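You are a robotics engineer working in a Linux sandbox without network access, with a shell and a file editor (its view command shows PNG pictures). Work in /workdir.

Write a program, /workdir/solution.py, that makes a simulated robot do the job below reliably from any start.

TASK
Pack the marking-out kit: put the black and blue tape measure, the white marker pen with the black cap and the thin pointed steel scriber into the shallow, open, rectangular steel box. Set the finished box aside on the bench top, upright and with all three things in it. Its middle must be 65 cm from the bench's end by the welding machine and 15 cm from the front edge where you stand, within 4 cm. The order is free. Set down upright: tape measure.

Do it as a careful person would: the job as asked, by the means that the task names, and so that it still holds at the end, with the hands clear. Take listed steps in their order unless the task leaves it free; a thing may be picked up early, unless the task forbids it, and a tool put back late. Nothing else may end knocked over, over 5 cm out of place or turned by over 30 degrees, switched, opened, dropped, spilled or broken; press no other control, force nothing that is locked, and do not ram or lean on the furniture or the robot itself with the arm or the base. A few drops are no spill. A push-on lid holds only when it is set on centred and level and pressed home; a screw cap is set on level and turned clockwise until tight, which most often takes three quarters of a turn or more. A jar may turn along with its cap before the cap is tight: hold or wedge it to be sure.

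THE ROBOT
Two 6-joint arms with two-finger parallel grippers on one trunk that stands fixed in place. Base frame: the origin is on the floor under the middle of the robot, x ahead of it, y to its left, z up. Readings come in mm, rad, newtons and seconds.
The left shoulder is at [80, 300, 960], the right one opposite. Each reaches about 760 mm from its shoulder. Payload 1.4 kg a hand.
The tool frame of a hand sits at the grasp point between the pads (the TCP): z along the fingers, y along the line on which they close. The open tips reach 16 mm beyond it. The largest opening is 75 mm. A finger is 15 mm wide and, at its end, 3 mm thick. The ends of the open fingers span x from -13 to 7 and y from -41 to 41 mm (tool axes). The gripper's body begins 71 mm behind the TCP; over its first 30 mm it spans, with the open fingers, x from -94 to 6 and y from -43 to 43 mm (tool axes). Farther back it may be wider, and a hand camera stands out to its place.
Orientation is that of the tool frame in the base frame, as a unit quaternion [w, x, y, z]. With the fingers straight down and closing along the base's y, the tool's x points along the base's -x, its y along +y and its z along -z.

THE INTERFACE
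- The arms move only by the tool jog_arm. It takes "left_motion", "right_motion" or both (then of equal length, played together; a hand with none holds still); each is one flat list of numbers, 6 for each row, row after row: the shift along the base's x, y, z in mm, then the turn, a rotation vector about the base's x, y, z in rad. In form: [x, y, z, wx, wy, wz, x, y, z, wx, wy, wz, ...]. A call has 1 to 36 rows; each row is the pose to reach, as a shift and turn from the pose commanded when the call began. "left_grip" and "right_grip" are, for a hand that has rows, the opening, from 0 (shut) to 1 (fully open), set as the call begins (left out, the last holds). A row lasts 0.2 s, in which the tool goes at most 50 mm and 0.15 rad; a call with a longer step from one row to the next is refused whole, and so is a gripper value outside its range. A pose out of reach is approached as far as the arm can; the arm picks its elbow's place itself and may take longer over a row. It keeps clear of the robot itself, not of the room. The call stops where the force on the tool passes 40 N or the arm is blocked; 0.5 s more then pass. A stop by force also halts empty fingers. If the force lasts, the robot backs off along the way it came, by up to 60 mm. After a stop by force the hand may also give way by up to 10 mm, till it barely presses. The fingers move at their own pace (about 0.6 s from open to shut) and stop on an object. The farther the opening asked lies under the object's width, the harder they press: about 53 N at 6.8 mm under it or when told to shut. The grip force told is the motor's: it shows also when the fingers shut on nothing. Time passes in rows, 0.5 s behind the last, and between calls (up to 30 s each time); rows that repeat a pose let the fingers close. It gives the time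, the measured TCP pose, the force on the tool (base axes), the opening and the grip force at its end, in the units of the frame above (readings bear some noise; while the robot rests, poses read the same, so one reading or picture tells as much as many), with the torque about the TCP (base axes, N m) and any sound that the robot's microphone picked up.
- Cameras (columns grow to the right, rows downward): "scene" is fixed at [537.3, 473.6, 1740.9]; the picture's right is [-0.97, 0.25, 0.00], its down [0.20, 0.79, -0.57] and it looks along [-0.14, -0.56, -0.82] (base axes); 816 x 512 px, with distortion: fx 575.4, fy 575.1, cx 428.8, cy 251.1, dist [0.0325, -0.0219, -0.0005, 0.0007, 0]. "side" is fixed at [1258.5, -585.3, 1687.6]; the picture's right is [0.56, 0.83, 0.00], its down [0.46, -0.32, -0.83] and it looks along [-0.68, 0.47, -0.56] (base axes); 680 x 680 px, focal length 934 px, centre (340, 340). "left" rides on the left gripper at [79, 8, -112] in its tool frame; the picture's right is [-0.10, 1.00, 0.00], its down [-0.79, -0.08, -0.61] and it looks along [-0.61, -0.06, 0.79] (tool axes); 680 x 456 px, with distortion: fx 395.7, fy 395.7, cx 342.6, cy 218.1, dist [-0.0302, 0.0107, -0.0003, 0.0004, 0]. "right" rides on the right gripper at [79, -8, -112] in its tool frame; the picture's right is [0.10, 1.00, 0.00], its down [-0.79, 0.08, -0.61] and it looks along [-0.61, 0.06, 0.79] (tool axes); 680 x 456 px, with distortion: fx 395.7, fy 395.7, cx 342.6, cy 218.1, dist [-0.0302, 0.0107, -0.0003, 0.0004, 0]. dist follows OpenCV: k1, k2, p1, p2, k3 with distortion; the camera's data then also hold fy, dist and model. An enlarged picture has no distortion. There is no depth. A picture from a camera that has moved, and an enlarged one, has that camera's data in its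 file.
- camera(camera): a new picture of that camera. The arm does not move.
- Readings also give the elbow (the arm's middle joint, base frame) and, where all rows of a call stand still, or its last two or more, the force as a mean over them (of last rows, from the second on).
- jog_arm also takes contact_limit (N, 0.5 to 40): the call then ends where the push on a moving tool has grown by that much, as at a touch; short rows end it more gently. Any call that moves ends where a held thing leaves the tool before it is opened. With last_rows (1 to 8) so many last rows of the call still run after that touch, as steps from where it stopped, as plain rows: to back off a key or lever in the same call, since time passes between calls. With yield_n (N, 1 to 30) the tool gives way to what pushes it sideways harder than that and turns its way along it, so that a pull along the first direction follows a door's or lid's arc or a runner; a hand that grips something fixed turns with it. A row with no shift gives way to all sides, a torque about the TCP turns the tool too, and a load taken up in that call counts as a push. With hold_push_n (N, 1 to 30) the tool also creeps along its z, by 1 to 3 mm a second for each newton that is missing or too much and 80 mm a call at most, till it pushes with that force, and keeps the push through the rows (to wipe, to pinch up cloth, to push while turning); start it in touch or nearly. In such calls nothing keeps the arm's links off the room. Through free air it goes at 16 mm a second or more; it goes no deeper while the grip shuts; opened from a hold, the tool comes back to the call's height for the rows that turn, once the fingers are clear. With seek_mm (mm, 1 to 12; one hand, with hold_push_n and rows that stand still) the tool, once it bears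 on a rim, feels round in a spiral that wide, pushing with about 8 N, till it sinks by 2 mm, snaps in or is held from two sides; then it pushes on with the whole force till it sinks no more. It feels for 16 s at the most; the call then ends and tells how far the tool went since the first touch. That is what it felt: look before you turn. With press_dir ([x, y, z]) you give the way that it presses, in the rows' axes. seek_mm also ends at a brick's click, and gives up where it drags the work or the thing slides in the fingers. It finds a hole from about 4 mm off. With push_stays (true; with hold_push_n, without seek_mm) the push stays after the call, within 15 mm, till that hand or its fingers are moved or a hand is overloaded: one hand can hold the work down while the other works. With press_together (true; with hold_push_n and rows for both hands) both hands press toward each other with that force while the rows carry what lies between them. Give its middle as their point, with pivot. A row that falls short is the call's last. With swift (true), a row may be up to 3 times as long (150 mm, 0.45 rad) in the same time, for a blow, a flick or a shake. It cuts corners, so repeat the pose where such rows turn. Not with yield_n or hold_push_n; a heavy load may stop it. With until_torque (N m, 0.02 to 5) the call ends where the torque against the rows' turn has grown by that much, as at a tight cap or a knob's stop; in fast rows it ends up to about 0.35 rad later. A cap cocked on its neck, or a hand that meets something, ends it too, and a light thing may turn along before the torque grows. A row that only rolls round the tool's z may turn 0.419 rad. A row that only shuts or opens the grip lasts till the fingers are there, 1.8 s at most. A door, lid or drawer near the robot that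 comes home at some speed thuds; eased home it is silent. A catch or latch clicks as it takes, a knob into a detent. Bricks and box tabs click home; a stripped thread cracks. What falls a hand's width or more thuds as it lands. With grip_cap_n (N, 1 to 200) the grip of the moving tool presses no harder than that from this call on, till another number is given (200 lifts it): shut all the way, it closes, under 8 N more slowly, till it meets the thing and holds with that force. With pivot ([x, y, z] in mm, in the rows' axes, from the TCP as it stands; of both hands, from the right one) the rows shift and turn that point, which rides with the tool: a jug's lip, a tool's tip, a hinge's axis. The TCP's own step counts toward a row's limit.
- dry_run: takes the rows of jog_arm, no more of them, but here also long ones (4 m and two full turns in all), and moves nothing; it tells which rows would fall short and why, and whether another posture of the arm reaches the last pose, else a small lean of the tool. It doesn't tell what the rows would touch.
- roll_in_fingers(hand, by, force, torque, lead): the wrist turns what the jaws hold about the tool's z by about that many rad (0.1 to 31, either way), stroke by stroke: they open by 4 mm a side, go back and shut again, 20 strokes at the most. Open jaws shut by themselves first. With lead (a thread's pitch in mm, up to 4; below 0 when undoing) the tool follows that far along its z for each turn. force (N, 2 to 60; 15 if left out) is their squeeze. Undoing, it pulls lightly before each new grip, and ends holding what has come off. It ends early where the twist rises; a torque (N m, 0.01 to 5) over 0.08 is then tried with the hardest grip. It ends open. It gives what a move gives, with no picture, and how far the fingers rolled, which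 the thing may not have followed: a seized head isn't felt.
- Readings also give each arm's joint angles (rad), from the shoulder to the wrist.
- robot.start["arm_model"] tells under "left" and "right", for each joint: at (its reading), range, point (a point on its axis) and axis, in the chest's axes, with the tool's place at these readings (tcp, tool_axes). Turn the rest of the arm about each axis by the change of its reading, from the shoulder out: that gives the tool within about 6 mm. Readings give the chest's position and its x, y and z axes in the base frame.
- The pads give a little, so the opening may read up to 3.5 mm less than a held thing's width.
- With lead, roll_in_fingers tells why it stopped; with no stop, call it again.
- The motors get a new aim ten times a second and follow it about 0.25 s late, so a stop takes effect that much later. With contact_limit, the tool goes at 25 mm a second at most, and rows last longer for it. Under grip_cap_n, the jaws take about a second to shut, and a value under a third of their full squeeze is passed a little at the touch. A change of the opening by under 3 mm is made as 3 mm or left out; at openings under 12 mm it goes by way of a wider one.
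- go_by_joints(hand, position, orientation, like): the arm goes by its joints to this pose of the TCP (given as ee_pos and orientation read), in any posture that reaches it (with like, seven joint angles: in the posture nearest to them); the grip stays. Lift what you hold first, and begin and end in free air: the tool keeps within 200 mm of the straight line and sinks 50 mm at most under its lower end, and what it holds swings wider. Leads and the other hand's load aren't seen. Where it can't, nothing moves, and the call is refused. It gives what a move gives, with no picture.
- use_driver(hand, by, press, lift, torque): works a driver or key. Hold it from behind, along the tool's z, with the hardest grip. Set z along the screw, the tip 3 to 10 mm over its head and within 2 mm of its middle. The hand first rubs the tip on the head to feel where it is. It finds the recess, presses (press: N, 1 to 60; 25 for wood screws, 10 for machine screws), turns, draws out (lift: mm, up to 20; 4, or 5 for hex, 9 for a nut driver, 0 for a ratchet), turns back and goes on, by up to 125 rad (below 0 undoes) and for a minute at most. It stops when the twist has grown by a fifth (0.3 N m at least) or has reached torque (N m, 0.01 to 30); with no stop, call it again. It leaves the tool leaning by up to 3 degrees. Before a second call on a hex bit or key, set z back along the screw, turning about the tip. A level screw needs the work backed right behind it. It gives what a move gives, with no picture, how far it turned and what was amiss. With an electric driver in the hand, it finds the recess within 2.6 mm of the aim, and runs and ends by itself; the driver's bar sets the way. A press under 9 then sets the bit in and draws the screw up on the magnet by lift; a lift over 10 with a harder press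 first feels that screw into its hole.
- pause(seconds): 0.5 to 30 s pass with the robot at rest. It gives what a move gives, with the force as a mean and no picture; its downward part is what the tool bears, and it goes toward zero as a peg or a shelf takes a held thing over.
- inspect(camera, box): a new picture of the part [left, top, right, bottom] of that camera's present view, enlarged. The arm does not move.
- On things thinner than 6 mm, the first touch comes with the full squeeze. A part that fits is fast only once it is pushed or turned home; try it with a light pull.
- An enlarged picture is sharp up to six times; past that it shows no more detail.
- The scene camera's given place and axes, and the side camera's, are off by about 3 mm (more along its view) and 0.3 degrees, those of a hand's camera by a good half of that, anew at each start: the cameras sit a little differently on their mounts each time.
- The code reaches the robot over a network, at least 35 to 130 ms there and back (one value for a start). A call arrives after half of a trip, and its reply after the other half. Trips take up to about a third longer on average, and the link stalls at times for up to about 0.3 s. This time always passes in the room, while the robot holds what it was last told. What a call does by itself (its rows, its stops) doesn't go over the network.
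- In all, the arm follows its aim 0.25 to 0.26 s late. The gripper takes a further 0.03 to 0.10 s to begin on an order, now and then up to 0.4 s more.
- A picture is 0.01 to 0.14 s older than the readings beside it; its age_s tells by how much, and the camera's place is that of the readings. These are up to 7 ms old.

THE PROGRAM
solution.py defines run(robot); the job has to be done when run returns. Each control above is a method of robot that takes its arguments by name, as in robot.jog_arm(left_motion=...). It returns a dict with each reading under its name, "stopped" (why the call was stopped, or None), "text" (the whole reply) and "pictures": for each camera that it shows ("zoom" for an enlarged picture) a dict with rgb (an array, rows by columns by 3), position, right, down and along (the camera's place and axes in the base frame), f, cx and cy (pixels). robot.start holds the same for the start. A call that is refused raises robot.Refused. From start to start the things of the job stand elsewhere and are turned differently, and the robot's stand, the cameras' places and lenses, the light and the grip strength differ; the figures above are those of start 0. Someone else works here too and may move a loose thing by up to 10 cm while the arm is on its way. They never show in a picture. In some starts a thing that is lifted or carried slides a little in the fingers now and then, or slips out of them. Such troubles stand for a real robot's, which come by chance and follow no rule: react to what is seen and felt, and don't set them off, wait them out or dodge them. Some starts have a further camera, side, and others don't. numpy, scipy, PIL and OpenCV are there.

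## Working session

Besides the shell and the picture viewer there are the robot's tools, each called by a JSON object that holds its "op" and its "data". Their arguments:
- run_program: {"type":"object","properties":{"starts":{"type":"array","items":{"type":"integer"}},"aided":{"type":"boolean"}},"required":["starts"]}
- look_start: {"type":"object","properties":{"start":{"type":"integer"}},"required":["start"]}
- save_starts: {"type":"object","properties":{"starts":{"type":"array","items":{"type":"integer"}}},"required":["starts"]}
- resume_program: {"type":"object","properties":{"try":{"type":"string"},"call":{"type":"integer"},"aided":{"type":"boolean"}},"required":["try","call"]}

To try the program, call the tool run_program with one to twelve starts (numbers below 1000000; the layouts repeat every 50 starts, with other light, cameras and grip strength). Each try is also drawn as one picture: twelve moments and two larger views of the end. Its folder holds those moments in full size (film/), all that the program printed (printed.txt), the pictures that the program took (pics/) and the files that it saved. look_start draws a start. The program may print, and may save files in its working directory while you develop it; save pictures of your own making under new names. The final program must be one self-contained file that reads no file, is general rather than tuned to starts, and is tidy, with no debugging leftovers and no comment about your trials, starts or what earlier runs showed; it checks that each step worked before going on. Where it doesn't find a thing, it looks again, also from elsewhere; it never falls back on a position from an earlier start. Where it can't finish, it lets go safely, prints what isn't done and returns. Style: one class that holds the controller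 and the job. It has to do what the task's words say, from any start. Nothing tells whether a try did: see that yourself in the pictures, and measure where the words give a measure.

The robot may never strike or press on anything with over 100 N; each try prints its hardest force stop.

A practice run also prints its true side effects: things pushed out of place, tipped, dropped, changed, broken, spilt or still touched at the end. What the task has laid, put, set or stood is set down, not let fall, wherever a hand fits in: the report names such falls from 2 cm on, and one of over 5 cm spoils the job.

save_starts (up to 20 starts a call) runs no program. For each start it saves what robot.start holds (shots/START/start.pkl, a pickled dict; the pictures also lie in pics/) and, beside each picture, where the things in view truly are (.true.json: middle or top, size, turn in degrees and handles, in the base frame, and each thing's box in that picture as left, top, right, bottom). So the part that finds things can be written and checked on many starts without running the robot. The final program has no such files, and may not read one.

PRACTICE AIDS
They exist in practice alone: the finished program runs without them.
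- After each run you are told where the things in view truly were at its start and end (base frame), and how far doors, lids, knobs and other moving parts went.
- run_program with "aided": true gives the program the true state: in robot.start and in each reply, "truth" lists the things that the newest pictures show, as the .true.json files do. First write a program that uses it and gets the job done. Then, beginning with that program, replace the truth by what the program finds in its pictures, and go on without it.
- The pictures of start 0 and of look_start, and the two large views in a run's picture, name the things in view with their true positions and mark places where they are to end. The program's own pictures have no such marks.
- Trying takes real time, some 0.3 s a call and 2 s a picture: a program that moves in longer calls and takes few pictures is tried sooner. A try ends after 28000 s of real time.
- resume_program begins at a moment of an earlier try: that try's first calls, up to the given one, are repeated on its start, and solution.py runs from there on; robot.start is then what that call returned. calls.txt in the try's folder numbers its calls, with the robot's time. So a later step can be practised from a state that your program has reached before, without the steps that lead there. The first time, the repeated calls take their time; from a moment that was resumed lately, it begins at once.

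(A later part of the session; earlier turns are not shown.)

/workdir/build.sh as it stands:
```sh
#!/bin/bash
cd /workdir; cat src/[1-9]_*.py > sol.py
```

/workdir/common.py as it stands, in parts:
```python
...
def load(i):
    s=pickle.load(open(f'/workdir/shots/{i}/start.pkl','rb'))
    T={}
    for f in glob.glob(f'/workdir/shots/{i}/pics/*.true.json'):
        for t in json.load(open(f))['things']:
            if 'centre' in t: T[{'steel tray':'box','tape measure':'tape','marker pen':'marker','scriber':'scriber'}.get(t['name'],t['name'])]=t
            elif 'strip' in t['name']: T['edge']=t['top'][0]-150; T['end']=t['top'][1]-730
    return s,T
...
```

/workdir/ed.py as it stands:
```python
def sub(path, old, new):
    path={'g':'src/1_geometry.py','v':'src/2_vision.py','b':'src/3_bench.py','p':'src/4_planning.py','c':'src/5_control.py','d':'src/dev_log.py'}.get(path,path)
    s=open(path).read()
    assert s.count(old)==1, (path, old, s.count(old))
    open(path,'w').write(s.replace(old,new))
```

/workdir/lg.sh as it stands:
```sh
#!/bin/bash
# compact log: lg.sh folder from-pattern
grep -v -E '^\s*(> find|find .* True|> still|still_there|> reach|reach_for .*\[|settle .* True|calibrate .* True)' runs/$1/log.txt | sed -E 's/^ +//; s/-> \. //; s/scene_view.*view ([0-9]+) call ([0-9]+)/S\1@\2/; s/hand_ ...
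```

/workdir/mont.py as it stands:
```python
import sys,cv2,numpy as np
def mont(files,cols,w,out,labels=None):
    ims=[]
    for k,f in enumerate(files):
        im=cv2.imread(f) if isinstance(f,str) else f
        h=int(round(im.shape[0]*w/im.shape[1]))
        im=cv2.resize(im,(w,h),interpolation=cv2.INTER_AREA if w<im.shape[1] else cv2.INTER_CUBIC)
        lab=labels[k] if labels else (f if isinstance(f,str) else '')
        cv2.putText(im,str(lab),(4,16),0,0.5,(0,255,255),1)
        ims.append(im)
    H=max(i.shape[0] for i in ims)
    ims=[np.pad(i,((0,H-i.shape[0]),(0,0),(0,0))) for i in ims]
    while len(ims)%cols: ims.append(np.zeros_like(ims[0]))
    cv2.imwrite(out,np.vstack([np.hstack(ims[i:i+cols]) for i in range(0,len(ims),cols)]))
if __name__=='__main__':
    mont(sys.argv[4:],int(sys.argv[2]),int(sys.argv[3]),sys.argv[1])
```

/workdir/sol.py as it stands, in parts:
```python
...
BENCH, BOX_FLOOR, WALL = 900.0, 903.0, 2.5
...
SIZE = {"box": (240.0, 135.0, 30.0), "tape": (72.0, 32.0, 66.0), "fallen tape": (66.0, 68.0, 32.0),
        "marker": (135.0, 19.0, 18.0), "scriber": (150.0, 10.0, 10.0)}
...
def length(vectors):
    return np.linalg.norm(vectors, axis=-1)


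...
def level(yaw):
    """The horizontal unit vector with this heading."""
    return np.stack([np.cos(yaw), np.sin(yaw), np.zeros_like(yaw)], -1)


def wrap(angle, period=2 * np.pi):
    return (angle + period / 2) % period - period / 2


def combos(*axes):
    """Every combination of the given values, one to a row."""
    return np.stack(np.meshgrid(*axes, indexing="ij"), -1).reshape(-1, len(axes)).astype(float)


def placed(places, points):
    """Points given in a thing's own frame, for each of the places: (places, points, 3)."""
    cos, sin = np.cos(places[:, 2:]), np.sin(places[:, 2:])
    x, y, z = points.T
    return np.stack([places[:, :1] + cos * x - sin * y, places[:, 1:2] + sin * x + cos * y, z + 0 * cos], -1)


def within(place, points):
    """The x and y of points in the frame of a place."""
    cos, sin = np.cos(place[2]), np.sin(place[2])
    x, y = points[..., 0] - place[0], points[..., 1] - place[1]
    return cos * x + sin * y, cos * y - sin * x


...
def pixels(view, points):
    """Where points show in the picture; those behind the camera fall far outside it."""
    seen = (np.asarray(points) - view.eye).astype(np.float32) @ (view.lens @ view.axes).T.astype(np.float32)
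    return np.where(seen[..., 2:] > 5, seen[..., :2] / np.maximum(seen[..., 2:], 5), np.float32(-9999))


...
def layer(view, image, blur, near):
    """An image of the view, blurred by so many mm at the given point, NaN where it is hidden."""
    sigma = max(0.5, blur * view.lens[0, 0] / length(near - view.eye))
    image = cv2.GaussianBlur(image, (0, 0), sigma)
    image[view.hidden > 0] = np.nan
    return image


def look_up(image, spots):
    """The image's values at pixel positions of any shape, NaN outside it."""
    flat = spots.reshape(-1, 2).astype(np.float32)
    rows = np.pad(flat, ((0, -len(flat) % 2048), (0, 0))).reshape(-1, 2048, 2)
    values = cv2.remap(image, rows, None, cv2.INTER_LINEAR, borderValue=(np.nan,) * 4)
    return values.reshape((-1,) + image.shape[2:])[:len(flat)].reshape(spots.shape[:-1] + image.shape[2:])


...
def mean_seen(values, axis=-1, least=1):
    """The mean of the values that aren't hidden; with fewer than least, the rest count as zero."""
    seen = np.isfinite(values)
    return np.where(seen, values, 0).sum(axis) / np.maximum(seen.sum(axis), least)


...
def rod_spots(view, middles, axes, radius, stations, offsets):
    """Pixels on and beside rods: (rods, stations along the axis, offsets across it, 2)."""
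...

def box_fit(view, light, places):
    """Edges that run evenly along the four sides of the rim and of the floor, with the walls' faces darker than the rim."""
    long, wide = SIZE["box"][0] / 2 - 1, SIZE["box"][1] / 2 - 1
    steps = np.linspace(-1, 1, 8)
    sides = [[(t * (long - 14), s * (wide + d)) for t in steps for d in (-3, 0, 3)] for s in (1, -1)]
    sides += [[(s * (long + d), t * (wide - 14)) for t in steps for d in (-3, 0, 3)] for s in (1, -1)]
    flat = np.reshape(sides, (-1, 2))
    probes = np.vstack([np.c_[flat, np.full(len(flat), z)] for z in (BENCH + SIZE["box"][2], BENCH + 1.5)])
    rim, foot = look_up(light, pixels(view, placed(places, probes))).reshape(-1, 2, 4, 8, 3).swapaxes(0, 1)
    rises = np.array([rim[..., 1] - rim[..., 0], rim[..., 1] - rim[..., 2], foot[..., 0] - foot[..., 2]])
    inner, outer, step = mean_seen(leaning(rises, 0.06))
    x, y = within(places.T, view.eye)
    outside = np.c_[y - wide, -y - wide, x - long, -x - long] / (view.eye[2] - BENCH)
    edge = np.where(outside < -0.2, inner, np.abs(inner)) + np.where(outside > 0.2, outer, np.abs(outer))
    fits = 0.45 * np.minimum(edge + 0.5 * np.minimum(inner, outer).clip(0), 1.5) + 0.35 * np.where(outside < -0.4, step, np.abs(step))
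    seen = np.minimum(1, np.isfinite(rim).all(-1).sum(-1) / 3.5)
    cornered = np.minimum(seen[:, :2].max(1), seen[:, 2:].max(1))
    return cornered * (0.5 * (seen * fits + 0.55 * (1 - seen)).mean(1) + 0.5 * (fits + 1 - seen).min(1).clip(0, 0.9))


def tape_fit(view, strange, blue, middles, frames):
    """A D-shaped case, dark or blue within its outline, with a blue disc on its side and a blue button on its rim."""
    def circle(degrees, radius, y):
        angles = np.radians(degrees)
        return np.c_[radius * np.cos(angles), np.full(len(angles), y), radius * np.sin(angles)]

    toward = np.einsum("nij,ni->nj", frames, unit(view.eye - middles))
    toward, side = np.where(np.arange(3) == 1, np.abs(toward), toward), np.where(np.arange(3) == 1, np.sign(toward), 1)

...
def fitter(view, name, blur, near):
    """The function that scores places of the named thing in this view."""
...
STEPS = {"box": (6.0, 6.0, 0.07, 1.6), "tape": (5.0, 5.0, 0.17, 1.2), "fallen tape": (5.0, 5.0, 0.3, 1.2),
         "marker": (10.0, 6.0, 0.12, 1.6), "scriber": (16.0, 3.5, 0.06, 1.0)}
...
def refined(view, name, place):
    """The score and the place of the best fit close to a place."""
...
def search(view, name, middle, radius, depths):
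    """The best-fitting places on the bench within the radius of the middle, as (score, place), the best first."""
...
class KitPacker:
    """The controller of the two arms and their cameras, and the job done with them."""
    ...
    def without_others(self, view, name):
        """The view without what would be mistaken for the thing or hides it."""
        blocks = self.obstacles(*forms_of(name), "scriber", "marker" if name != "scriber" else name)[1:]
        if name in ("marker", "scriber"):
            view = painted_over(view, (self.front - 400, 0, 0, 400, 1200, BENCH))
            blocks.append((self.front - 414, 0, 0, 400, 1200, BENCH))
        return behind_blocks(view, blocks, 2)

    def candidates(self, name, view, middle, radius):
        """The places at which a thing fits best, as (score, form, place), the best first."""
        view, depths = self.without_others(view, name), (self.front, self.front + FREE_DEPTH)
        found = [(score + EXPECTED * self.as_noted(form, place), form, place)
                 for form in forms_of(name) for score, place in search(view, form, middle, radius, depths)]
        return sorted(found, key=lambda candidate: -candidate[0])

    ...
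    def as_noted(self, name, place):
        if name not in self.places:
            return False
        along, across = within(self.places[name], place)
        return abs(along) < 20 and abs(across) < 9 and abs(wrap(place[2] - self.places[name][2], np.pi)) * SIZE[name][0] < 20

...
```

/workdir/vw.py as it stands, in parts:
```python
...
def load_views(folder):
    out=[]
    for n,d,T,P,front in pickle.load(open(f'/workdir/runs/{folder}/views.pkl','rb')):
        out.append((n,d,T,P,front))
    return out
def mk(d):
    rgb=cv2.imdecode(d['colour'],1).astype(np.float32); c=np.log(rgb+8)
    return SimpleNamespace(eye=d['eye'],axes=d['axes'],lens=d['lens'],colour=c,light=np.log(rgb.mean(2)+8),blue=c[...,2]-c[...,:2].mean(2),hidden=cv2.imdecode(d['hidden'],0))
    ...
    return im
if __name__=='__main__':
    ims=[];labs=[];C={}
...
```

View /workdir/v/a.png

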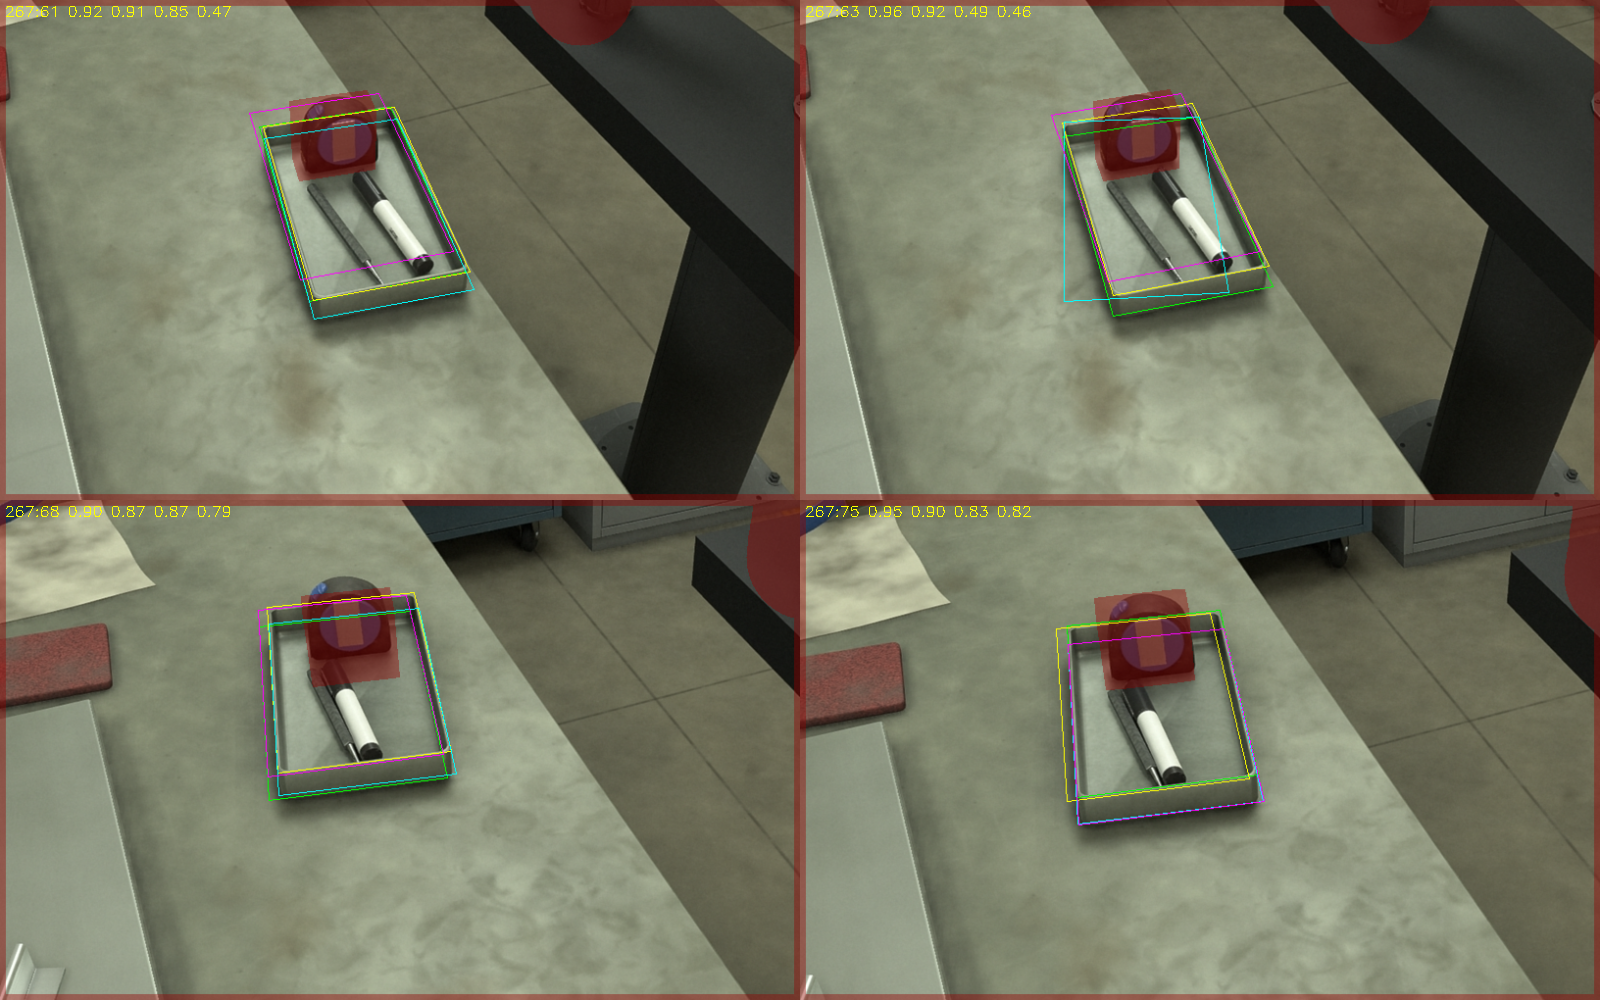

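```bash
cd /workdir && python3 - <<'EOF'
from ed import sub
sub('c','''                return seen - place
''','''                return np.r_[seen[:2] - place[:2], wrap(seen[2] - place[2], np.pi)]
''')
EOF
./build.sh; cat > bx.py <<'EOF'
from vw import *
import glob,re
n=0; bad=[]
for p in sorted(glob.glob('runs/019*/log.txt')+glob.glob('runs/02[0-36]*/log.txt')):
    L=open(p).read(); R=[]
    for m in re.finditer(r'_view .*view (\d+) call \d+\n\s+candidates box .*-> \. ([\d.]+) .* err (\[.*?\])',L):
        if float(m[2])>.7: R.append((int(m[1]),float(m[2]),*eval(m[3])[:2]))
    R=np.array(R); e=length(R[:,2:]-np.median(R[:,2:],0)); n+=len(R)
    bad+=[(p[5:-8],int(r[0]),float(r[1]),round(float(x))) for r,x in zip(R,e) if x>9]
print(n,bad)
V=load_views('027_start267')
def parts(view,light,places):
    long, wide = SIZE["box"][0] / 2 - 1, SIZE["box"][1] / 2 - 1
    steps = np.linspace(-1, 1, 8)
    sides = [[(t * (long - 14), s * (wide + d)) for t in steps for d in (-3, 0, 3)] for s in (1, -1)]
    sides += [[(s * (long + d), t * (wide - 14)) for t in steps for d in (-3, 0, 3)] for s in (1, -1)]
    flat = np.reshape(sides, (-1, 2))
    probes = np.vstack([np.c_[flat, np.full(len(flat), z)] for z in (BENCH + SIZE["box"][2], BENCH + 1.5)])
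    rim, foot = look_up(light, pixels(view, placed(places, probes))).reshape(-1, 2, 4, 8, 3).swapaxes(0, 1)
    rises = np.array([rim[..., 1] - rim[..., 0], rim[..., 1] - rim[..., 2], foot[..., 0] - foot[..., 2]])
    x, y = within(places.T, view.eye)
    outside = np.c_[y - wide, -y - wide, x - long, -x - long] / (view.eye[2] - BENCH)
    print('  outside',outside[0].round(2),'seen',np.isfinite(rim).all(-1).sum(-1)[0],np.isfinite(foot).all(-1).sum(-1)[0],'inner/outer/step',mean_seen(rises)[:,0].round(2).tolist())
for k in (63,68):
    _,d,T,P,front=V[k]; j=KitPacker.__new__(KitPacker); j.places=dict(P); j.front=front; v=mk(d); F=j.candidates('box',v,P['box'],130); v=j.without_others(v,'box')
    for s,_,p in F[:3]:
        print(k,round(s,2),j.as_noted('box',p),p.round(1)); parts(v,layer(v,v.light,.8,np.r_[p[:2],900]).astype(float),p[None])
EOF
python3 bx.py
```

```text
900 [('019_start175', 11, 0.81, 11), ('019_start207', 53, 0.79, 13), ('020_start219', 48, 0.72, 21), ('021_start229', 11, 0.86, 13), ('021_start229', 18, 0.86, 13), ('021_start229', 60, 0.8, 9), ('021_start229', 62, 0.76, 10), ('021_start229', 65, 0.77, 10), ('021_start230', 50, 0.73, 112), ('021_start240', 46, 0.77, 57), ('021_start240', 49, 0.76, 72), ('021_start240', 52, 0.77, 57), ('021_start240', 53, 0.76, 72), ('022_start240', 55, 0.78, 57), ('022_start240', 58, 0.91, 55)]
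63 0.96 True [519.4  13.4   1.4]
  outside [-0.36  0.15  0.84 -1.21] seen [8 8 8 2] [8 8 8 2] inner/outer/step [[0.28, -0.41, -0.15, 0.1], [-0.34, 0.15, 0.16, -0.06], [0.54, -0.17, -0.19, 0.13]]
63 0.92 True [512.5  -8.8   1.4]
  outside [-0.37  0.16  0.87 -1.24] seen [8 8 8 3] [8 8 8 1] inner/outer/step [[0.31, -0.12, 0.24, 0.22], [0.2, 0.4, 0.39, 0.09], [0.09, 0.4, 0.19, 0.51]]
63 0.49 False [533.5  -1.7   1.2]
  outside [-0.15 -0.05  0.88 -1.25] seen [8 8 8 2] [8 8 8 2] inner/outer/step [[0.12, 0.06, -0.08, 0.24], [0.17, -0.15, 0.04, -0.09], [0.24, -0.11, -0.15, 0.21]]
68 0.9 True [ 609.3 -189.6    1.4]
  outside [-0.11 -0.09  1.13 -1.5 ] seen [8 8 8 2] [8 8 8 2] inner/outer/step [[-0.29, 0.14, -0.14, 0.02], [0.23, -0.08, 0.23, -0.04], [0.29, -0.25, -0.1, 0.04]]
68 0.87 False [ 595.8 -218.6    1.4]
  outside [-0.13 -0.08  1.18 -1.55] seen [8 8 8 2] [8 8 8 2] inner/outer/step [[0.74, 0.44, 0.26, 0.14], [0.06, 0.38, 0.28, 0.03], [-0.66, -0.16, 0.2, 0.24]]
68 0.87 True [ 600.8 -191.7    1.4]
  outside [-0.12 -0.08  1.14 -1.51] seen [8 8 8 2] [8 8 8 2] inner/outer/step [[0.61, 0.4, -0.06, 0.04], [0.05, 0.4, 0.12, -0.03], [-0.61, -0.17, -0.15, 0.03]]
```

```bash
cd /workdir && cat > evc.py <<'EOF'
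import sol
from vw import *
import glob,re,os
from multiprocessing import Pool
cv2.setNumThreads(1)
if not os.path.exists('evc.pkl'):
    S=[]
    for p in sorted(glob.glob('runs/02[0-36]*/log.txt')):
        f=p.split('/')[1]; L=open(p).read(); V=load_views(f)
        ks=[int(m[1]) for m in re.finditer(r'scene_view .*view (\d+) call \d+\n +candidates box',L)]
        S+=[(f[9:]+':%d'%k,V[k]) for k in (ks[1],ks[-6],ks[-1])]
    V=load_views('027_start267')
    for k,t in ((61,(517,-7,1.43)),(63,(515,-8,1.43)),(67,(596,-217,1.38)),(68,(596,-217,1.38)),(75,(596,-217,1.38)),(86,(594,-191,1.36))):
        e=list(V[k]); e[2]={'box':np.array(t,float)}; S.append(('267:%d'%k,e))
    pickle.dump(S,open('evc.pkl','wb'))
S=pickle.load(open('evc.pkl','rb'))
def one(i):
    lab,(_,d,T,P,front)=S[i]; j=KitPacker.__new__(KitPacker); j.places=dict(P); j.front=front; v=j.without_others(mk(d),'box'); t=T['box'][:3]
    s,p=sol.refined(v,"box",t); s,p=sol.refined(v,"box",p)
    par=np.r_[(v.eye[:2]-p[:2])*30/(v.eye[2]-900),0]; ax=level(p[2]); alts=[]
    for sh in (par,-par,ax*(ax@par),-ax*(ax@par),par-ax*(ax@par),ax*(ax@par)-par):
        a,q=sol.refined(v,'box',p+sh)
        if length(q[:2]-p[:2])>11: alts.append(a)
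    F=sol.search(v,'box',t,130,(front,front+350)); far=max([o[0] for o in F if length(o[1][:2]-p[:2])>30],default=0)
    return lab,s,max(alts,default=0),far,length(F[0][1][:2]-p[:2])
if __name__=='__main__':
    src=open('src/2_vision.py').read(); src=src[src.index('def box_fit'):src.index('def tape_fit')]
    line=[l for l in src.split('\n') if l.strip().startswith('fits =')][0]
    for var in sys.argv[1:]:
        exec(src if var=='-' else src.replace(line,'    '+var),sol.__dict__)
        with Pool(2) as p: R=p.map(one,range(len(S)))
        a=np.array([r[1:] for r in R]); q=lambda x,ps:np.percentile(x,ps).round(2)
        print('true',q(a[:,0],[0,5,50]),'foot margin',q(a[:,0]-a[:,1],[0,2,5,25,50]),'far',q(a[:,2],[50,95,100]),'margin',q(a[:,0]-a[:,2],[0,5]),'wrong',(a[:,3]>11).sum(),'267',(a[-6:,0]-a[-6:,1]).round(2))
EOF
time python3 evc.py - "fits = 0.42 * np.minimum(edge, 1.5) + 0.15 * np.minimum(inner, outer).clip(0) + 0.33 * np.where(outside < -0.4, step, np.abs(step))" "fits = 0.38 * np.minimum(edge, 1.5) + 0.25 * np.minimum(inner, outer).clip(0) + 0.33 * np.where(outside < -0.4, step, np.abs(step))" "fits = 0.4 * np.minimum(edge + 0.5 * np.minimum(inner, outer).clip(0), 1.9) + 0.35 * np.where(outside < -0.4, step, np.abs(step))"
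```

```text
true [0.6  0.78 0.89] foot margin [-0.01  0.01  0.06  0.21  0.34] far [0.39 0.61 0.84] margin [0.03 0.17] wrong 4 267 [-0.01  0.35  0.04  0.05  0.02  0.01]
true [0.56 0.73 0.86] foot margin [0.01 0.04 0.09 0.24 0.36] far [0.37 0.57 0.8 ] margin [0.03 0.2 ] wrong 3 267 [0.02 0.34 0.08 0.09 0.37 0.01]
true [0.54 0.7  0.84] foot margin [-0.03  0.03  0.07  0.21  0.34] far [0.36 0.55 0.76] margin [0.02 0.19] wrong 1 267 [ 0.04 -0.    0.12  0.12  0.07  0.05]
true [0.55 0.74 0.87] foot margin [-0.01  0.04  0.09  0.24  0.36] far [0.37 0.57 0.79] margin [0.03 0.22] wrong 2 267 [ 0.03 -0.01  0.09  0.1   0.05  0.33]
real	3m53.353s
user	7m20.341s
sys	0m3.425s
```

```bash
cd /workdir && python3 - <<'EOF'
from ed import sub
sub('v','fits = 0.45 * np.minimum(edge + 0.5 * np.minimum(inner, outer).clip(0), 1.5)','fits = 0.42 * np.minimum(edge + 0.5 * np.minimum(inner, outer).clip(0), 1.9)')
sub('c','''        along, across = within(self.places[name], place)
        return abs(along) < 20 and abs(across) < 9 and abs(wrap(place[2] - self.places[name][2], np.pi)) * SIZE[name][0] < 20
''','''        along, across = np.abs(within(self.places[name], place))
        swing = abs(wrap(place[2] - self.places[name][2], np.pi))
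        return along < STEPS[name][0] + 6 and across < 9 and swing * SIZE[name][0] < 20
''')
sub('c','length(other[2][:2] - place[:2]) > 30]','length(other[2][:2] - place[:2]) > 15]')
EOF
python3 evb.py; ./build.sh; python3 evb.py; python3 st.py | grep -E "box|tape"
```

```text
whole 7 true [0.8  0.81 0.83 0.86] false [0.42 0.52 0.52] margin [0.3  0.32 0.44] err [ 7.98 11.96] moved [0.22 0.36 0.36] missed 1 ['241:0', '230:0', '239:0']
    top [0.78 0.79 0.82 0.85] err [ 7.45 11.86 12.45 13.04] [('219:0', 0.86, 0.78, 11)]
parked 178 true [0.38 0.79 0.86 0.89] false [0.39 0.61 0.82] margin [-0.11  0.19  0.48] err [ 5.49 12.32] moved [0.28 0.44 0.66] missed 12 ['240:52', '210:54', '210:47']
    top [0.62 0.8  0.86 0.89] err [ 5.45 11.   12.37 72.7 ] [('211:37', 0.91, 0.83, 5)]
whole 7 true [0.77 0.78 0.82 0.83] false [0.41 0.5  0.51] margin [0.28 0.31 0.5 ] err [ 5.8  11.34] moved [0.22 0.35 0.36] missed 1 ['241:0', '230:0', '219:0']
    top [0.74 0.75 0.79 0.83] err [ 7.45 11.86 12.45 13.04] []
parked 178 true [0.36 0.8  0.85 0.89] false [0.38 0.58 0.85] margin [-0.11  0.28  0.5 ] err [ 5.52 11.11] moved [0.27 0.42 0.63] missed 9 ['240:52', '210:54', '210:47']
    top [0.6  0.79 0.84 0.89] err [ 5.35 10.6  11.75 72.78] [('175:57', 0.81, 0.71, 11), ('211:37', 0.89, 0.8, 5), ('220:48', 0.95, 0.85, 3), ('221:55', 0.93, 0.85, 5)]
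('box', 'marker', 'h') 54 true> [0.3, 0.09, 0.06, 0.02, 0.0] moved> [0.003, 0.003, 0.0, 0.0, 0.0] shown [0.29 0.44 0.54]
('box', 'marker', 's') 32 true> [0.91, 0.91, 0.88, 0.84, 0.72] moved> [0.0, 0.0, 0.0, 0.0, 0.0] shown [0.13 0.8  0.91]
('box', 'scriber', 'h') 54 true> [0.43, 0.31, 0.2, 0.11, 0.06] moved> [0.0, 0.0, 0.0, 0.0, 0.0] shown [0.32 0.47 0.53]
('box', 'scriber', 's') 22 true> [0.73, 0.73, 0.68, 0.68, 0.55] moved> [0.008, 0.008, 0.0, 0.0, 0.0] shown [0.25 0.72 0.93]
('box', 'shift', 'h') 54 true> [0.78, 0.76, 0.56, 0.44, 0.28] moved> [0.006, 0.0, 0.0, 0.0, 0.0] shown [0.48 0.58 0.67]
('box', 'shift', 's') 7 true> [0.71, 0.71, 0.71, 0.71, 0.57] moved> [0.0, 0.0, 0.0, 0.0, 0.0] shown [0.1  0.89 0.94]
('box', 'tape', 'h') 53 true> [0.74, 0.7, 0.66, 0.57, 0.4] moved> [0.007, 0.007, 0.003, 0.0, 0.0] shown [0.06 0.31 0.45]
('box', 'tape', 's') 13 true> [0.92, 0.92, 0.92, 0.92, 0.77] moved> [0.029, 0.029, 0.014, 0.014, 0.0] shown [0.52 0.97 1.  ]
('tape', 'tape', 'h') 56 true> [0.96, 0.96, 0.93, 0.84, 0.68] moved> [0.031, 0.012, 0.009, 0.003, 0.003] shown [0.6  0.77 0.8 ]
('tape', 'tape', 's') 2 true> [1.0, 1.0, 1.0, 0.5, 0.5] moved> [0.0, 0.0, 0.0, 0.0, 0.0] shown [1. 1. 1.]
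```

```bash
cd /workdir && ./lg.sh 027_start269 'pack scriber' 1300 | head -7; ./lg.sh 027_start268 'pack scriber' 700 | head -4; ./lg.sh 027_start272 'pack tape' 1100 | head -12
```

```text
> pack scriber call 43|S27@45|c box r130 1.03 0.73 0.38 [416.9, -31.3, 1.4]|S28@46|c scriber r130 0.80 0.77 0.60 [384.7, 139.7, 5.7]|S29@47|c tape r130 0.90 0.86 0.75f rival 0.75 [328.0, -304.6, 1.9]|S30@48|c marker r130 1.05 0.72 0.35 [586.5, 179.2, 2.3]
plan scriber 903.00 [384.7, 139.7, 5.7] cost 0.9 left pick 0.1 tilt 10 ahead -10 open 42 put [398.6, 1.4, 4.3]
> carry scriber . call 48|Hl31@50|Hl32@52|refined scriber 0.79 [16.2, -9.1, -1.4]|grip left 42.00 -> True F [0.4, 1.0, 1.5] open 42.2 call 53|touch [4.16, -1.97, 2.31] F [2.7, -1.6, 6.5]|grip left 0.00 -> True F [1.9, -1.6, 6.5] open 7.5 call 59|Hl33@63|refined box 0.71 [1.39, 1.3, 0.6]|S34@64|refined box 0.93 [0.18, -0.93, 0.0]|touch [-1.0, 2.9, 10.7] F [2.7, -3.6, 6.7]|set_down -> True |grip left 21.00 -> True F [0.6, -1.0, 2.5] open 21.4 call 73|carry scriber -> None |S35@77|c box r130 1.03 0.85 0.66 [417.2, -32.2, 1.4]|Hl36@79|c scriber r70 0.58 0.52 0.27 [404.1, 14.8, 1.1]|S37@81|c scriber r130 0.86 0.81 0.59 [398.1, 42.8, 1.3]|S38@82|c tape r130 0.90 0.88 0.75f rival 0.75 [328.6, -304.9, 1.9]|S39@83|c marker r130 1.05 0.72 0.35 [586.6, 178.1, 2.3]
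plan scriber 903.00 [398.1, 42.8, 1.3] cost 1.3 left pick 0.5 tilt 20 ahead -10 open 42 put [443.6, -5.7, 1.7]
> carry scriber . call 83|Hl40@85|Hl41@87|refined scriber 0.11 [-9.7, -12.5, 185.5]|S42@88|refined scriber 0.86 [-0.3, -1.16, 0.34]|grip left 42.00 -> True F [-1.3, 1.0, -0.1] open 41.8 call 89|touch [1.77, -2.19, 5.38] F [3.6, -1.1, 7.2]|grip left 0.00 -> True F [3.0, -0.4, 6.5] open 8.5 call 97|calibrate left -> False [-0.2, 0.8, -1.2, 1.5, -0.7, 6.0] scene [2.0, 0.1, 4.9, -0.5, 0.1, -0.2]|Hl43@101|refined box 0.66 [7.1, 1.1, -1.0]|S44@102|refined box 0.93 [4.67, -3.65, -1.8]|touch [0.29, -1.56, 1.08] F [3.6, -2.7, 5.9]|set_down -> True |grip left 21.00 -> True F [3.5, -0.9, 4.5] open 21.4 call 108|carry scriber -> None |S45@112|c box r130 1.03 0.85 0.64 [421.1, -36.0, 1.4]|Hr46@114|c scriber r70 0.88 0.87 0.86 [444.2, -11.1, 1.7]|pack scriber -> True 
> pack marker call 114|S47@116|c box r130 1.03 0.85 0.76 [421.1, -36.0, 1.4]|S48@117|c marker r130 1.06 0.72 0.36 [586.3, 176.6, 2.3]|S49@118|c tape r130 0.91 0.88 0.86 rival 0.75 [328.8, -305.4, 1.9]
plan marker 903.00 [586.3, 176.6, 2.3] cost 0.6 left pick 0.3 tilt 28 ahead -10 open 64 put [403.6, -2.8, 1.7]
> pack scriber call 44|S28@46|c box r130 1.02 0.75 0.74 [525.8, -86.4, 0.0]|S29@47|c scriber r130 0.96 0.82 0.40 [455.2, 216.0, 6.1]|S30@48|c marker r130 1.01 0.77 0.61 [630.4, 67.7, 3.1]|S31@49|c tape r130 0.96 0.95 0.87 rival 0.59 [431.0, -302.9, 1.5]
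plan scriber 903.00 [455.2, 216.0, 6.1] cost 2.4 left pick 0.7 tilt 41 ahead -10 open 42 put [555.6, -63.7, 6.0]
> carry scriber . call 49|Hl32@51|Hl33@53|refined scriber 0.73 [7.7, 4.9, 180.2]|grip left 42.00 -> True F [1.8, 0.7, 1.0] open 42.1 call 54|touch [3.9, -1.25, -1.64] F [-1.1, -0.1, 7.1]|grip left 0.00 -> True F [-2.6, 1.1, 4.6] open 0.0 call 60|grip left 42.00 -> True F [-4.8, -1.0, 4.5] open 41.4 call 61|carry scriber -> None |S34@65|c box r130 1.01 0.75 0.70 [524.9, -85.8, 0.0]|S35@66|c scriber r130 0.96 0.83 0.41 [453.0, 218.8, 6.0]|S36@67|c marker r130 1.01 0.80 0.61 [628.0, 69.2, 3.1]|S37@68|c tape r130 0.96 0.87 0.79 rival 0.59 [430.3, -301.8, 1.5]
plan scriber 903.00 [453.0, 218.8, 6.0] cost 2.4 left pick 0.7 tilt 41 ahead -10 open 42 put [554.9, -63.3, 6.0]
> pack tape call 114|S47@116|c box r130 1.01 1.01 0.80 [486.5, -71.9, 3.0]|S48@117|c tape r130 1.05 0.69 0.65 rival 0.56 [563.1, -263.6, 0.6]
plan tape 903.00 [563.1, -263.6, 0.6] cost 0.2 right pick 0.2 tilt 20 ahead 0 open 75 put [408.4, -52.9, 7.7]
> carry tape . call 117|Hr49@119|calibrate right -> False [-0.3, 0.3, -0.7, 1.5, 0.9, -1.0] scene [3.3, 0.6, 5.0, 0.0, 0.1, -0.1]|calibrate right -> False [-0.3, 0.3, -0.7, 1.5, 0.9, -1.0] scene [3.3, 0.6, 5.0, 0.0, 0.1, -0.1]|Hr50@121|refined tape 0.74 [-3.76, -3.79, -5.84]|grip right 75.00 -> True F [-1.2, -1.3, 0.5] open 75.0 call 122|grip right 0.00 -> True F [0.3, 0.1, 0.7] open 31.8 call 131
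STOP 132 stopped in row 9 (right hand): the held thing left the tool; the commanded pose is now the measured one|settle right -> False miss [1.2, -1.6, -17.5]
> let_go right call 132|grip right 20.00 -> True F [-4.2, -0.9, -2.3] open 20.1 call 133|let_go right -> None |carry tape -> None |S51@136|c box r130 1.01 0.54 0.46 [486.5, -71.3, 3.0]|S52@137|c tape r130 1.06 0.65 0.65 rival 0.60 [562.3, -268.1, 0.6]
plan tape 903.00 [562.3, -268.1, 0.6] cost 0.2 right pick 0.2 tilt 20 ahead 0 open 75 put [407.4, -60.0, 7.7]
> carry tape . call 137|Hr53@139|calibrate right -> False [-0.4, 0.3, -0.7, 1.5, 1.1, -1.1] scene [3.3, 0.7, 5.0, 0.0, 0.1, -0.1]|calibrate right -> False [-0.4, 0.3, -0.7, 1.5, 1.1, -1.1] scene [3.3, 0.7, 5.0, 0.0, 0.1, -0.1]|Hr54@141|refined tape 0.78 [-6.13, -4.31, -5.84]|grip right 75.00 -> True F [-4.1, -0.3, -2.0] open 75.0 call 142|grip right 0.00 -> True F [-0.7, 0.0, 0.3] open 31.8 call 152
STOP 155 stopped in row 7 (right hand): the held thing left the tool; the commanded pose is now the measured one|set_down -> False 
> let_go right call 155|grip right 20.00 -> True F [-3.4, 0.3, -1.5] open 20.1 call 156|let_go right -> None |carry tape -> None |S55@159|c box r130 0.99 0.98 0.98 [487.8, -68.5, 3.0]|S56@160|c tape r130 0.96 0.65 0.63 rival 0.62 [555.1, -185.1, 0.7]
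plan tape 903.00 [555.1, -185.1, 0.7] cost 0.4 right pick 0.4 tilt 28 ahead 0 open 75 put [409.3, -51.7, 7.7]
> carry tape . call 160|Hr57@162|calibrate right -> False [-0.4, 0.3, -0.8, 1.6, 1.2, -1.1] scene [3.2, 0.8, 4.8, 0.0, 0.1, -0.1]|calibrate right -> False [-0.4, 0.3, -0.8, 1.6, 1.2, -1.1] scene [3.2, 0.8, 4.8, 0.0, 0.1, -0.1]|Hr58@164|refined tape 0.74 [7.6, 1.8, -3.4]|grip right 75.00 -> True F [2.7, 0.4, 0.5] open 74.7 call 165|grip right 0.00 -> True F [-6.1, -1.1, 0.1] open 31.8 call 171|Hr59@175|refined box 0.83 [0.53, 1.93, -3.21]|touch [-0.78, 0.33, 2.8] F [5.5, 1.8, 4.1]|set_down -> True |grip right 43.00 -> True F [0.5, 0.6, 0.3] open 42.9 call 180|carry tape -> None |S60@183|c box r130 1.00 0.98 0.87 [490.8, -64.7, 3.0]|Hr61@185|c tape r70 0.85 0.64 0.61 rival 0.58 [409.2, -50.4, 1.5]|pack tape -> True 
> set_aside call 185|S62@187|c box r130 1.00 0.99 0.99 [488.1, -64.0, 3.0]
```

```bash
cd /workdir && cat > eve.py <<'EOF'
import sol
from vw import *
import glob,re,os
if not os.path.exists('eve.pkl'):
    S=[]
    for p in sorted(glob.glob('runs/019*/log.txt')+glob.glob('runs/02[0-36]*/log.txt')):
        f=p.split('/')[1]; L=open(p).read(); V=load_views(f); k=None; got={}
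        for l in L.split('\n'):
            if m:=re.search(r'_view .*view (\d+) call',l): k=int(m[1])
            if re.search(r'candidates scriber \S+ \S+ \S+ (130|70) |refined scriber',l) and 'scriber' in V[k][2]:
                kind=V[k][0][0]+('w' if 'refined' in l else '')+('B' if V[k][2]['scriber'][3]>906.5 else '')
                got.setdefault(kind,k)
        for kind,k in got.items():
            _,d,T,P,front=V[k]; j=KitPacker.__new__(KitPacker); j.places=dict(P); j.front=front; v=j.without_others(mk(d),'scriber'); t=T['scriber'][:3]
            # the line as seen, and the common error of the view along it
            fit=fitter(v,'scriber',.5,t); best=(-9,)
            C=placed(t[None],combos([0],np.arange(-14,14.1,.7),np.radians(np.arange(-4,4.1,.5))))[0]+[0,0,t[2]]
            sc=np.maximum(fit(C),fit(C+[0,0,np.pi])); p0=C[sc.argmax()]
            if sc.max()<.55: continue
            bias=(P['box']-T['box'][:3])[:2]; p0[:2]+=level(t[2])[:2]*(level(t[2])[:2]@bias)
            light=layer(v,v.light,.5,np.r_[p0[:2],906])
            S.append((kind,f[9:]+':%d'%k,look_up(light,rod_spots(v,np.r_[p0[:2],906][None],level(p0[2:]),4.5,np.arange(-150.,151),np.arange(-12.,13)))[0]))
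    pickle.dump(S,open('eve.pkl','wb'))
S=pickle.load(open('eve.pkl','rb'))
stations=np.arange(-115.,116)
def now(values):
    ridges = np.nan_to_num(np.clip(values[:, 3:-3] - (values[:, :-6] + values[:, 6:]) / 2, -0.3, 0.3))
    shift, way = combos(np.arange(-40, 41), (1, -1)).T
    own = (stations - shift[:, None]) * way[:, None]
    parts = [(own > low) & (own < high) for low, high in ((-75, 42), (42, 72))]
    best = sum(((part @ ridges) ** 2).sum(1) / part.sum(1) for part in parts).argmax()
    return shift[best],way[best]
def test(g,show=False):
    bad=[]
    for kind in sorted({s[0] for s in S}):
        R=np.array([g(s[2][35:-35]) for s in S if s[0]==kind]); e=np.abs(R[:,0])
        print(kind,len(R),'flips',(R[:,1]<0).sum(),'err',np.percentile(e,[50,90]).round(),'>12:',(e>12).sum(),'mean',R[R[:,1]>0,0].mean().round(1),end=' | ')
        bad+=[(s,r) for s,r in zip([s for s in S if s[0]==kind],R) if r[1]<0 or abs(r[0])>12]
    print()
    if show:
        ims=[];labs=[]
        for s,r in bad[:show]+[(s,(0,1)) for s in S[:40:5]]:
            a=s[2].T; a=np.nan_to_num((a-np.nanmedian(a))*170+128,nan=0).clip(0,255).astype(np.uint8); ims.append(cv2.cvtColor(cv2.resize(np.pad(a,((9,0),(0,0))),None,fx=2,fy=2),8)); labs.append('%s %s %d %d'%(s[0],s[1],*r))
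        mont(ims,3,520,'v/a.png',labs)
if __name__=='__main__': test(now,34)
EOF
python3 eve.py
```

```text
hB 59 flips 4 err [2. 7.] >12: 1 mean -2.6 | hw 61 flips 12 err [ 8. 32.] >12: 27 mean 1.9 | hwB 1 flips 0 err [11. 11.] >12: 0 mean 11.0 | s 61 flips 0 err [2. 4.] >12: 2 mean -1.0 | sB 10 flips 0 err [2. 4.] >12: 0 mean -1.0 | sw 19 flips 2 err [2. 5.] >12: 0 mean -1.8 | swB 2 flips 1 err [4. 6.] >12: 0 mean -2.0 | 
```

View /workdir/v/a.png

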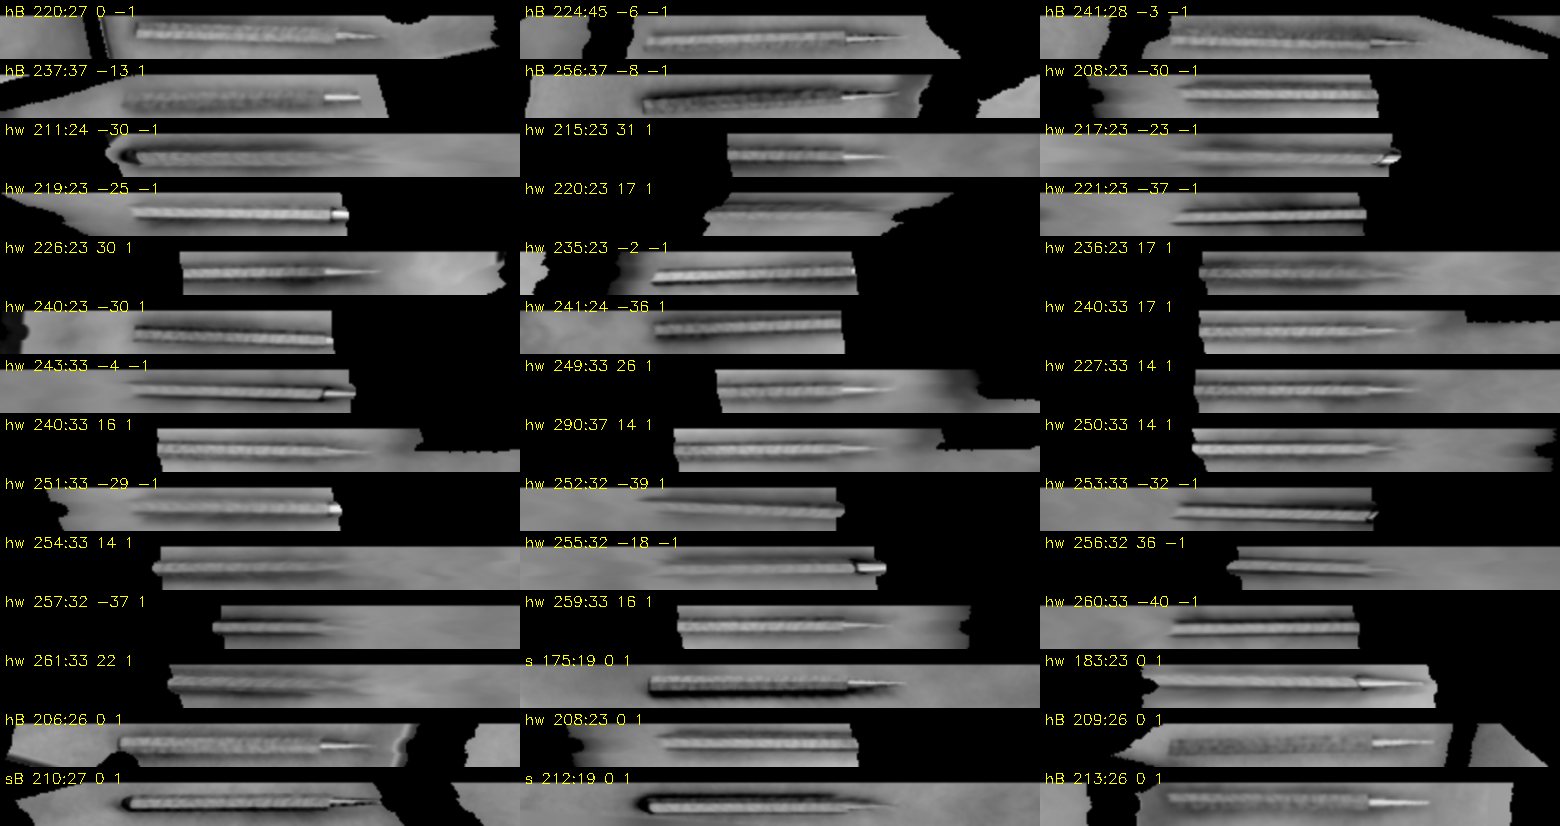

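```bash
cd /workdir && cat > eve2.py <<'EOF'
from eve import *
def mkv(cut=42,tip=72,pen=0.0,least=1,three=False):
    def g(values):
        ridges = np.clip(values[:, 3:-3] - (values[:, :-6] + values[:, 6:]) / 2, -0.3, 0.3)
        seen=np.isfinite(ridges).mean(1); ridges=np.nan_to_num(ridges)
        shift, way = combos(np.arange(-40, 41), (1, -1)).T
        own = (stations - shift[:, None]) * way[:, None]
        parts = [(own > low) & (own < high) for low, high in (((-75, cut), (cut, tip)) if not three else ((-75,-35),(-35,5),(5,cut),(cut,tip)))]
        e=sum(((part @ ridges) ** 2).sum(1) / np.maximum(part@seen,least) for part in parts)
        best = (e*(1-pen*(np.abs(shift)/40+.5*(way<0)))).argmax()
        return shift[best],way[best]
    return g
for kw in ({},dict(least=10),dict(least=10,pen=.02),dict(least=10,pen=.05),dict(least=10,cut=40,tip=68,pen=.02)):
    print(kw); test(mkv(**kw))
test(mkv(least=10,pen=.02),24)
EOF
python3 eve2.py | cut -c1-420
```

```text
{}
hB 59 flips 4 err [2. 8.] >12: 1 mean -2.7 | hw 61 flips 14 err [ 6. 32.] >12: 19 mean -10.0 | hwB 1 flips 0 err [9. 9.] >12: 0 mean 9.0 | s 61 flips 0 err [2. 4.] >12: 2 mean -1.0 | sB 10 flips 0 err [2. 4.] >12: 0 mean -0.9 | sw 19 flips 3 err [1. 5.] >12: 0 mean -1.4 | swB 2 flips 2 err [6. 7.] >12: 0 mean nan | 
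{'least': 10}
hB 59 flips 4 err [2. 8.] >12: 1 mean -2.7 | hw 61 flips 13 err [ 4. 30.] >12: 18 mean -10.1 | hwB 1 flips 0 err [9. 9.] >12: 0 mean 9.0 | s 61 flips 0 err [2. 4.] >12: 2 mean -1.0 | sB 10 flips 0 err [2. 4.] >12: 0 mean -0.9 | sw 19 flips 3 err [1. 5.] >12: 0 mean -1.4 | swB 2 flips 2 err [6. 7.] >12: 0 mean nan | 
{'least': 10, 'pen': 0.02}
hB 59 flips 4 err [2. 8.] >12: 1 mean -2.7 | hw 61 flips 11 err [ 4. 25.] >12: 14 mean -8.4 | hwB 1 flips 0 err [9. 9.] >12: 0 mean 9.0 | s 61 flips 0 err [2. 4.] >12: 2 mean -1.0 | sB 10 flips 0 err [2. 4.] >12: 0 mean -0.9 | sw 19 flips 3 err [1. 5.] >12: 0 mean -1.4 | swB 2 flips 2 err [6. 7.] >12: 0 mean nan | 
{'least': 10, 'pen': 0.05}
hB 59 flips 4 err [2. 8.] >12: 1 mean -2.6 | hw 61 flips 11 err [ 3. 15.] >12: 9 mean -6.2 | hwB 1 flips 0 err [8. 8.] >12: 0 mean 8.0 | s 61 flips 0 err [2. 4.] >12: 0 mean -1.3 | sB 10 flips 0 err [2. 4.] >12: 0 mean -0.8 | sw 19 flips 3 err [1. 5.] >12: 0 mean -1.4 | swB 2 flips 2 err [6. 7.] >12: 0 mean nan | 
{'least': 10, 'cut': 40, 'tip': 68, 'pen': 0.02}
hB 59 flips 4 err [2. 6.] >12: 0 mean -0.7 | hw 61 flips 11 err [ 5. 16.] >12: 11 mean -6.0 | hwB 1 flips 0 err [11. 11.] >12: 0 mean 11.0 | s 61 flips 0 err [2. 4.] >12: 2 mean 0.1 | sB 10 flips 0 err [2. 4.] >12: 0 mean 0.2 | sw 19 flips 3 err [2. 6.] >12: 0 mean -0.2 | swB 2 flips 2 err [10. 10.] >12: 0 mean nan | 
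hB 59 flips 4 err [2. 8.] >12: 1 mean -2.7 | hw 61 flips 11 err [ 4. 25.] >12: 14 mean -8.4 | hwB 1 flips 0 err [9. 9.] >12: 0 mean 9.0 | s 61 flips 0 err [2. 4.] >12: 2 mean -1.0 | sB 10 flips 0 err [2. 4.] >12: 0 mean -0.9 | sw 19 flips 3 err [1. 5.] >12: 0 mean -1.4 | swB 2 flips 2 err [6. 7.] >12: 0 mean nan | /workdir/eve.py:37: RuntimeWarning: Mean of empty slice.
  print(kind,len(R),'flips',(R[:,1]<0).sum(),'err',np.percentile(e,[50,90]).round(),'>12:',(e>12).sum(),'mean',R[R[:,1]>0,0].mean().round(1),end=' | ')
numpy/_core/_methods.py:144: RuntimeWarning: invalid value encountered in scalar divide
  ret = ret.dtype.type(ret / rcount)
```

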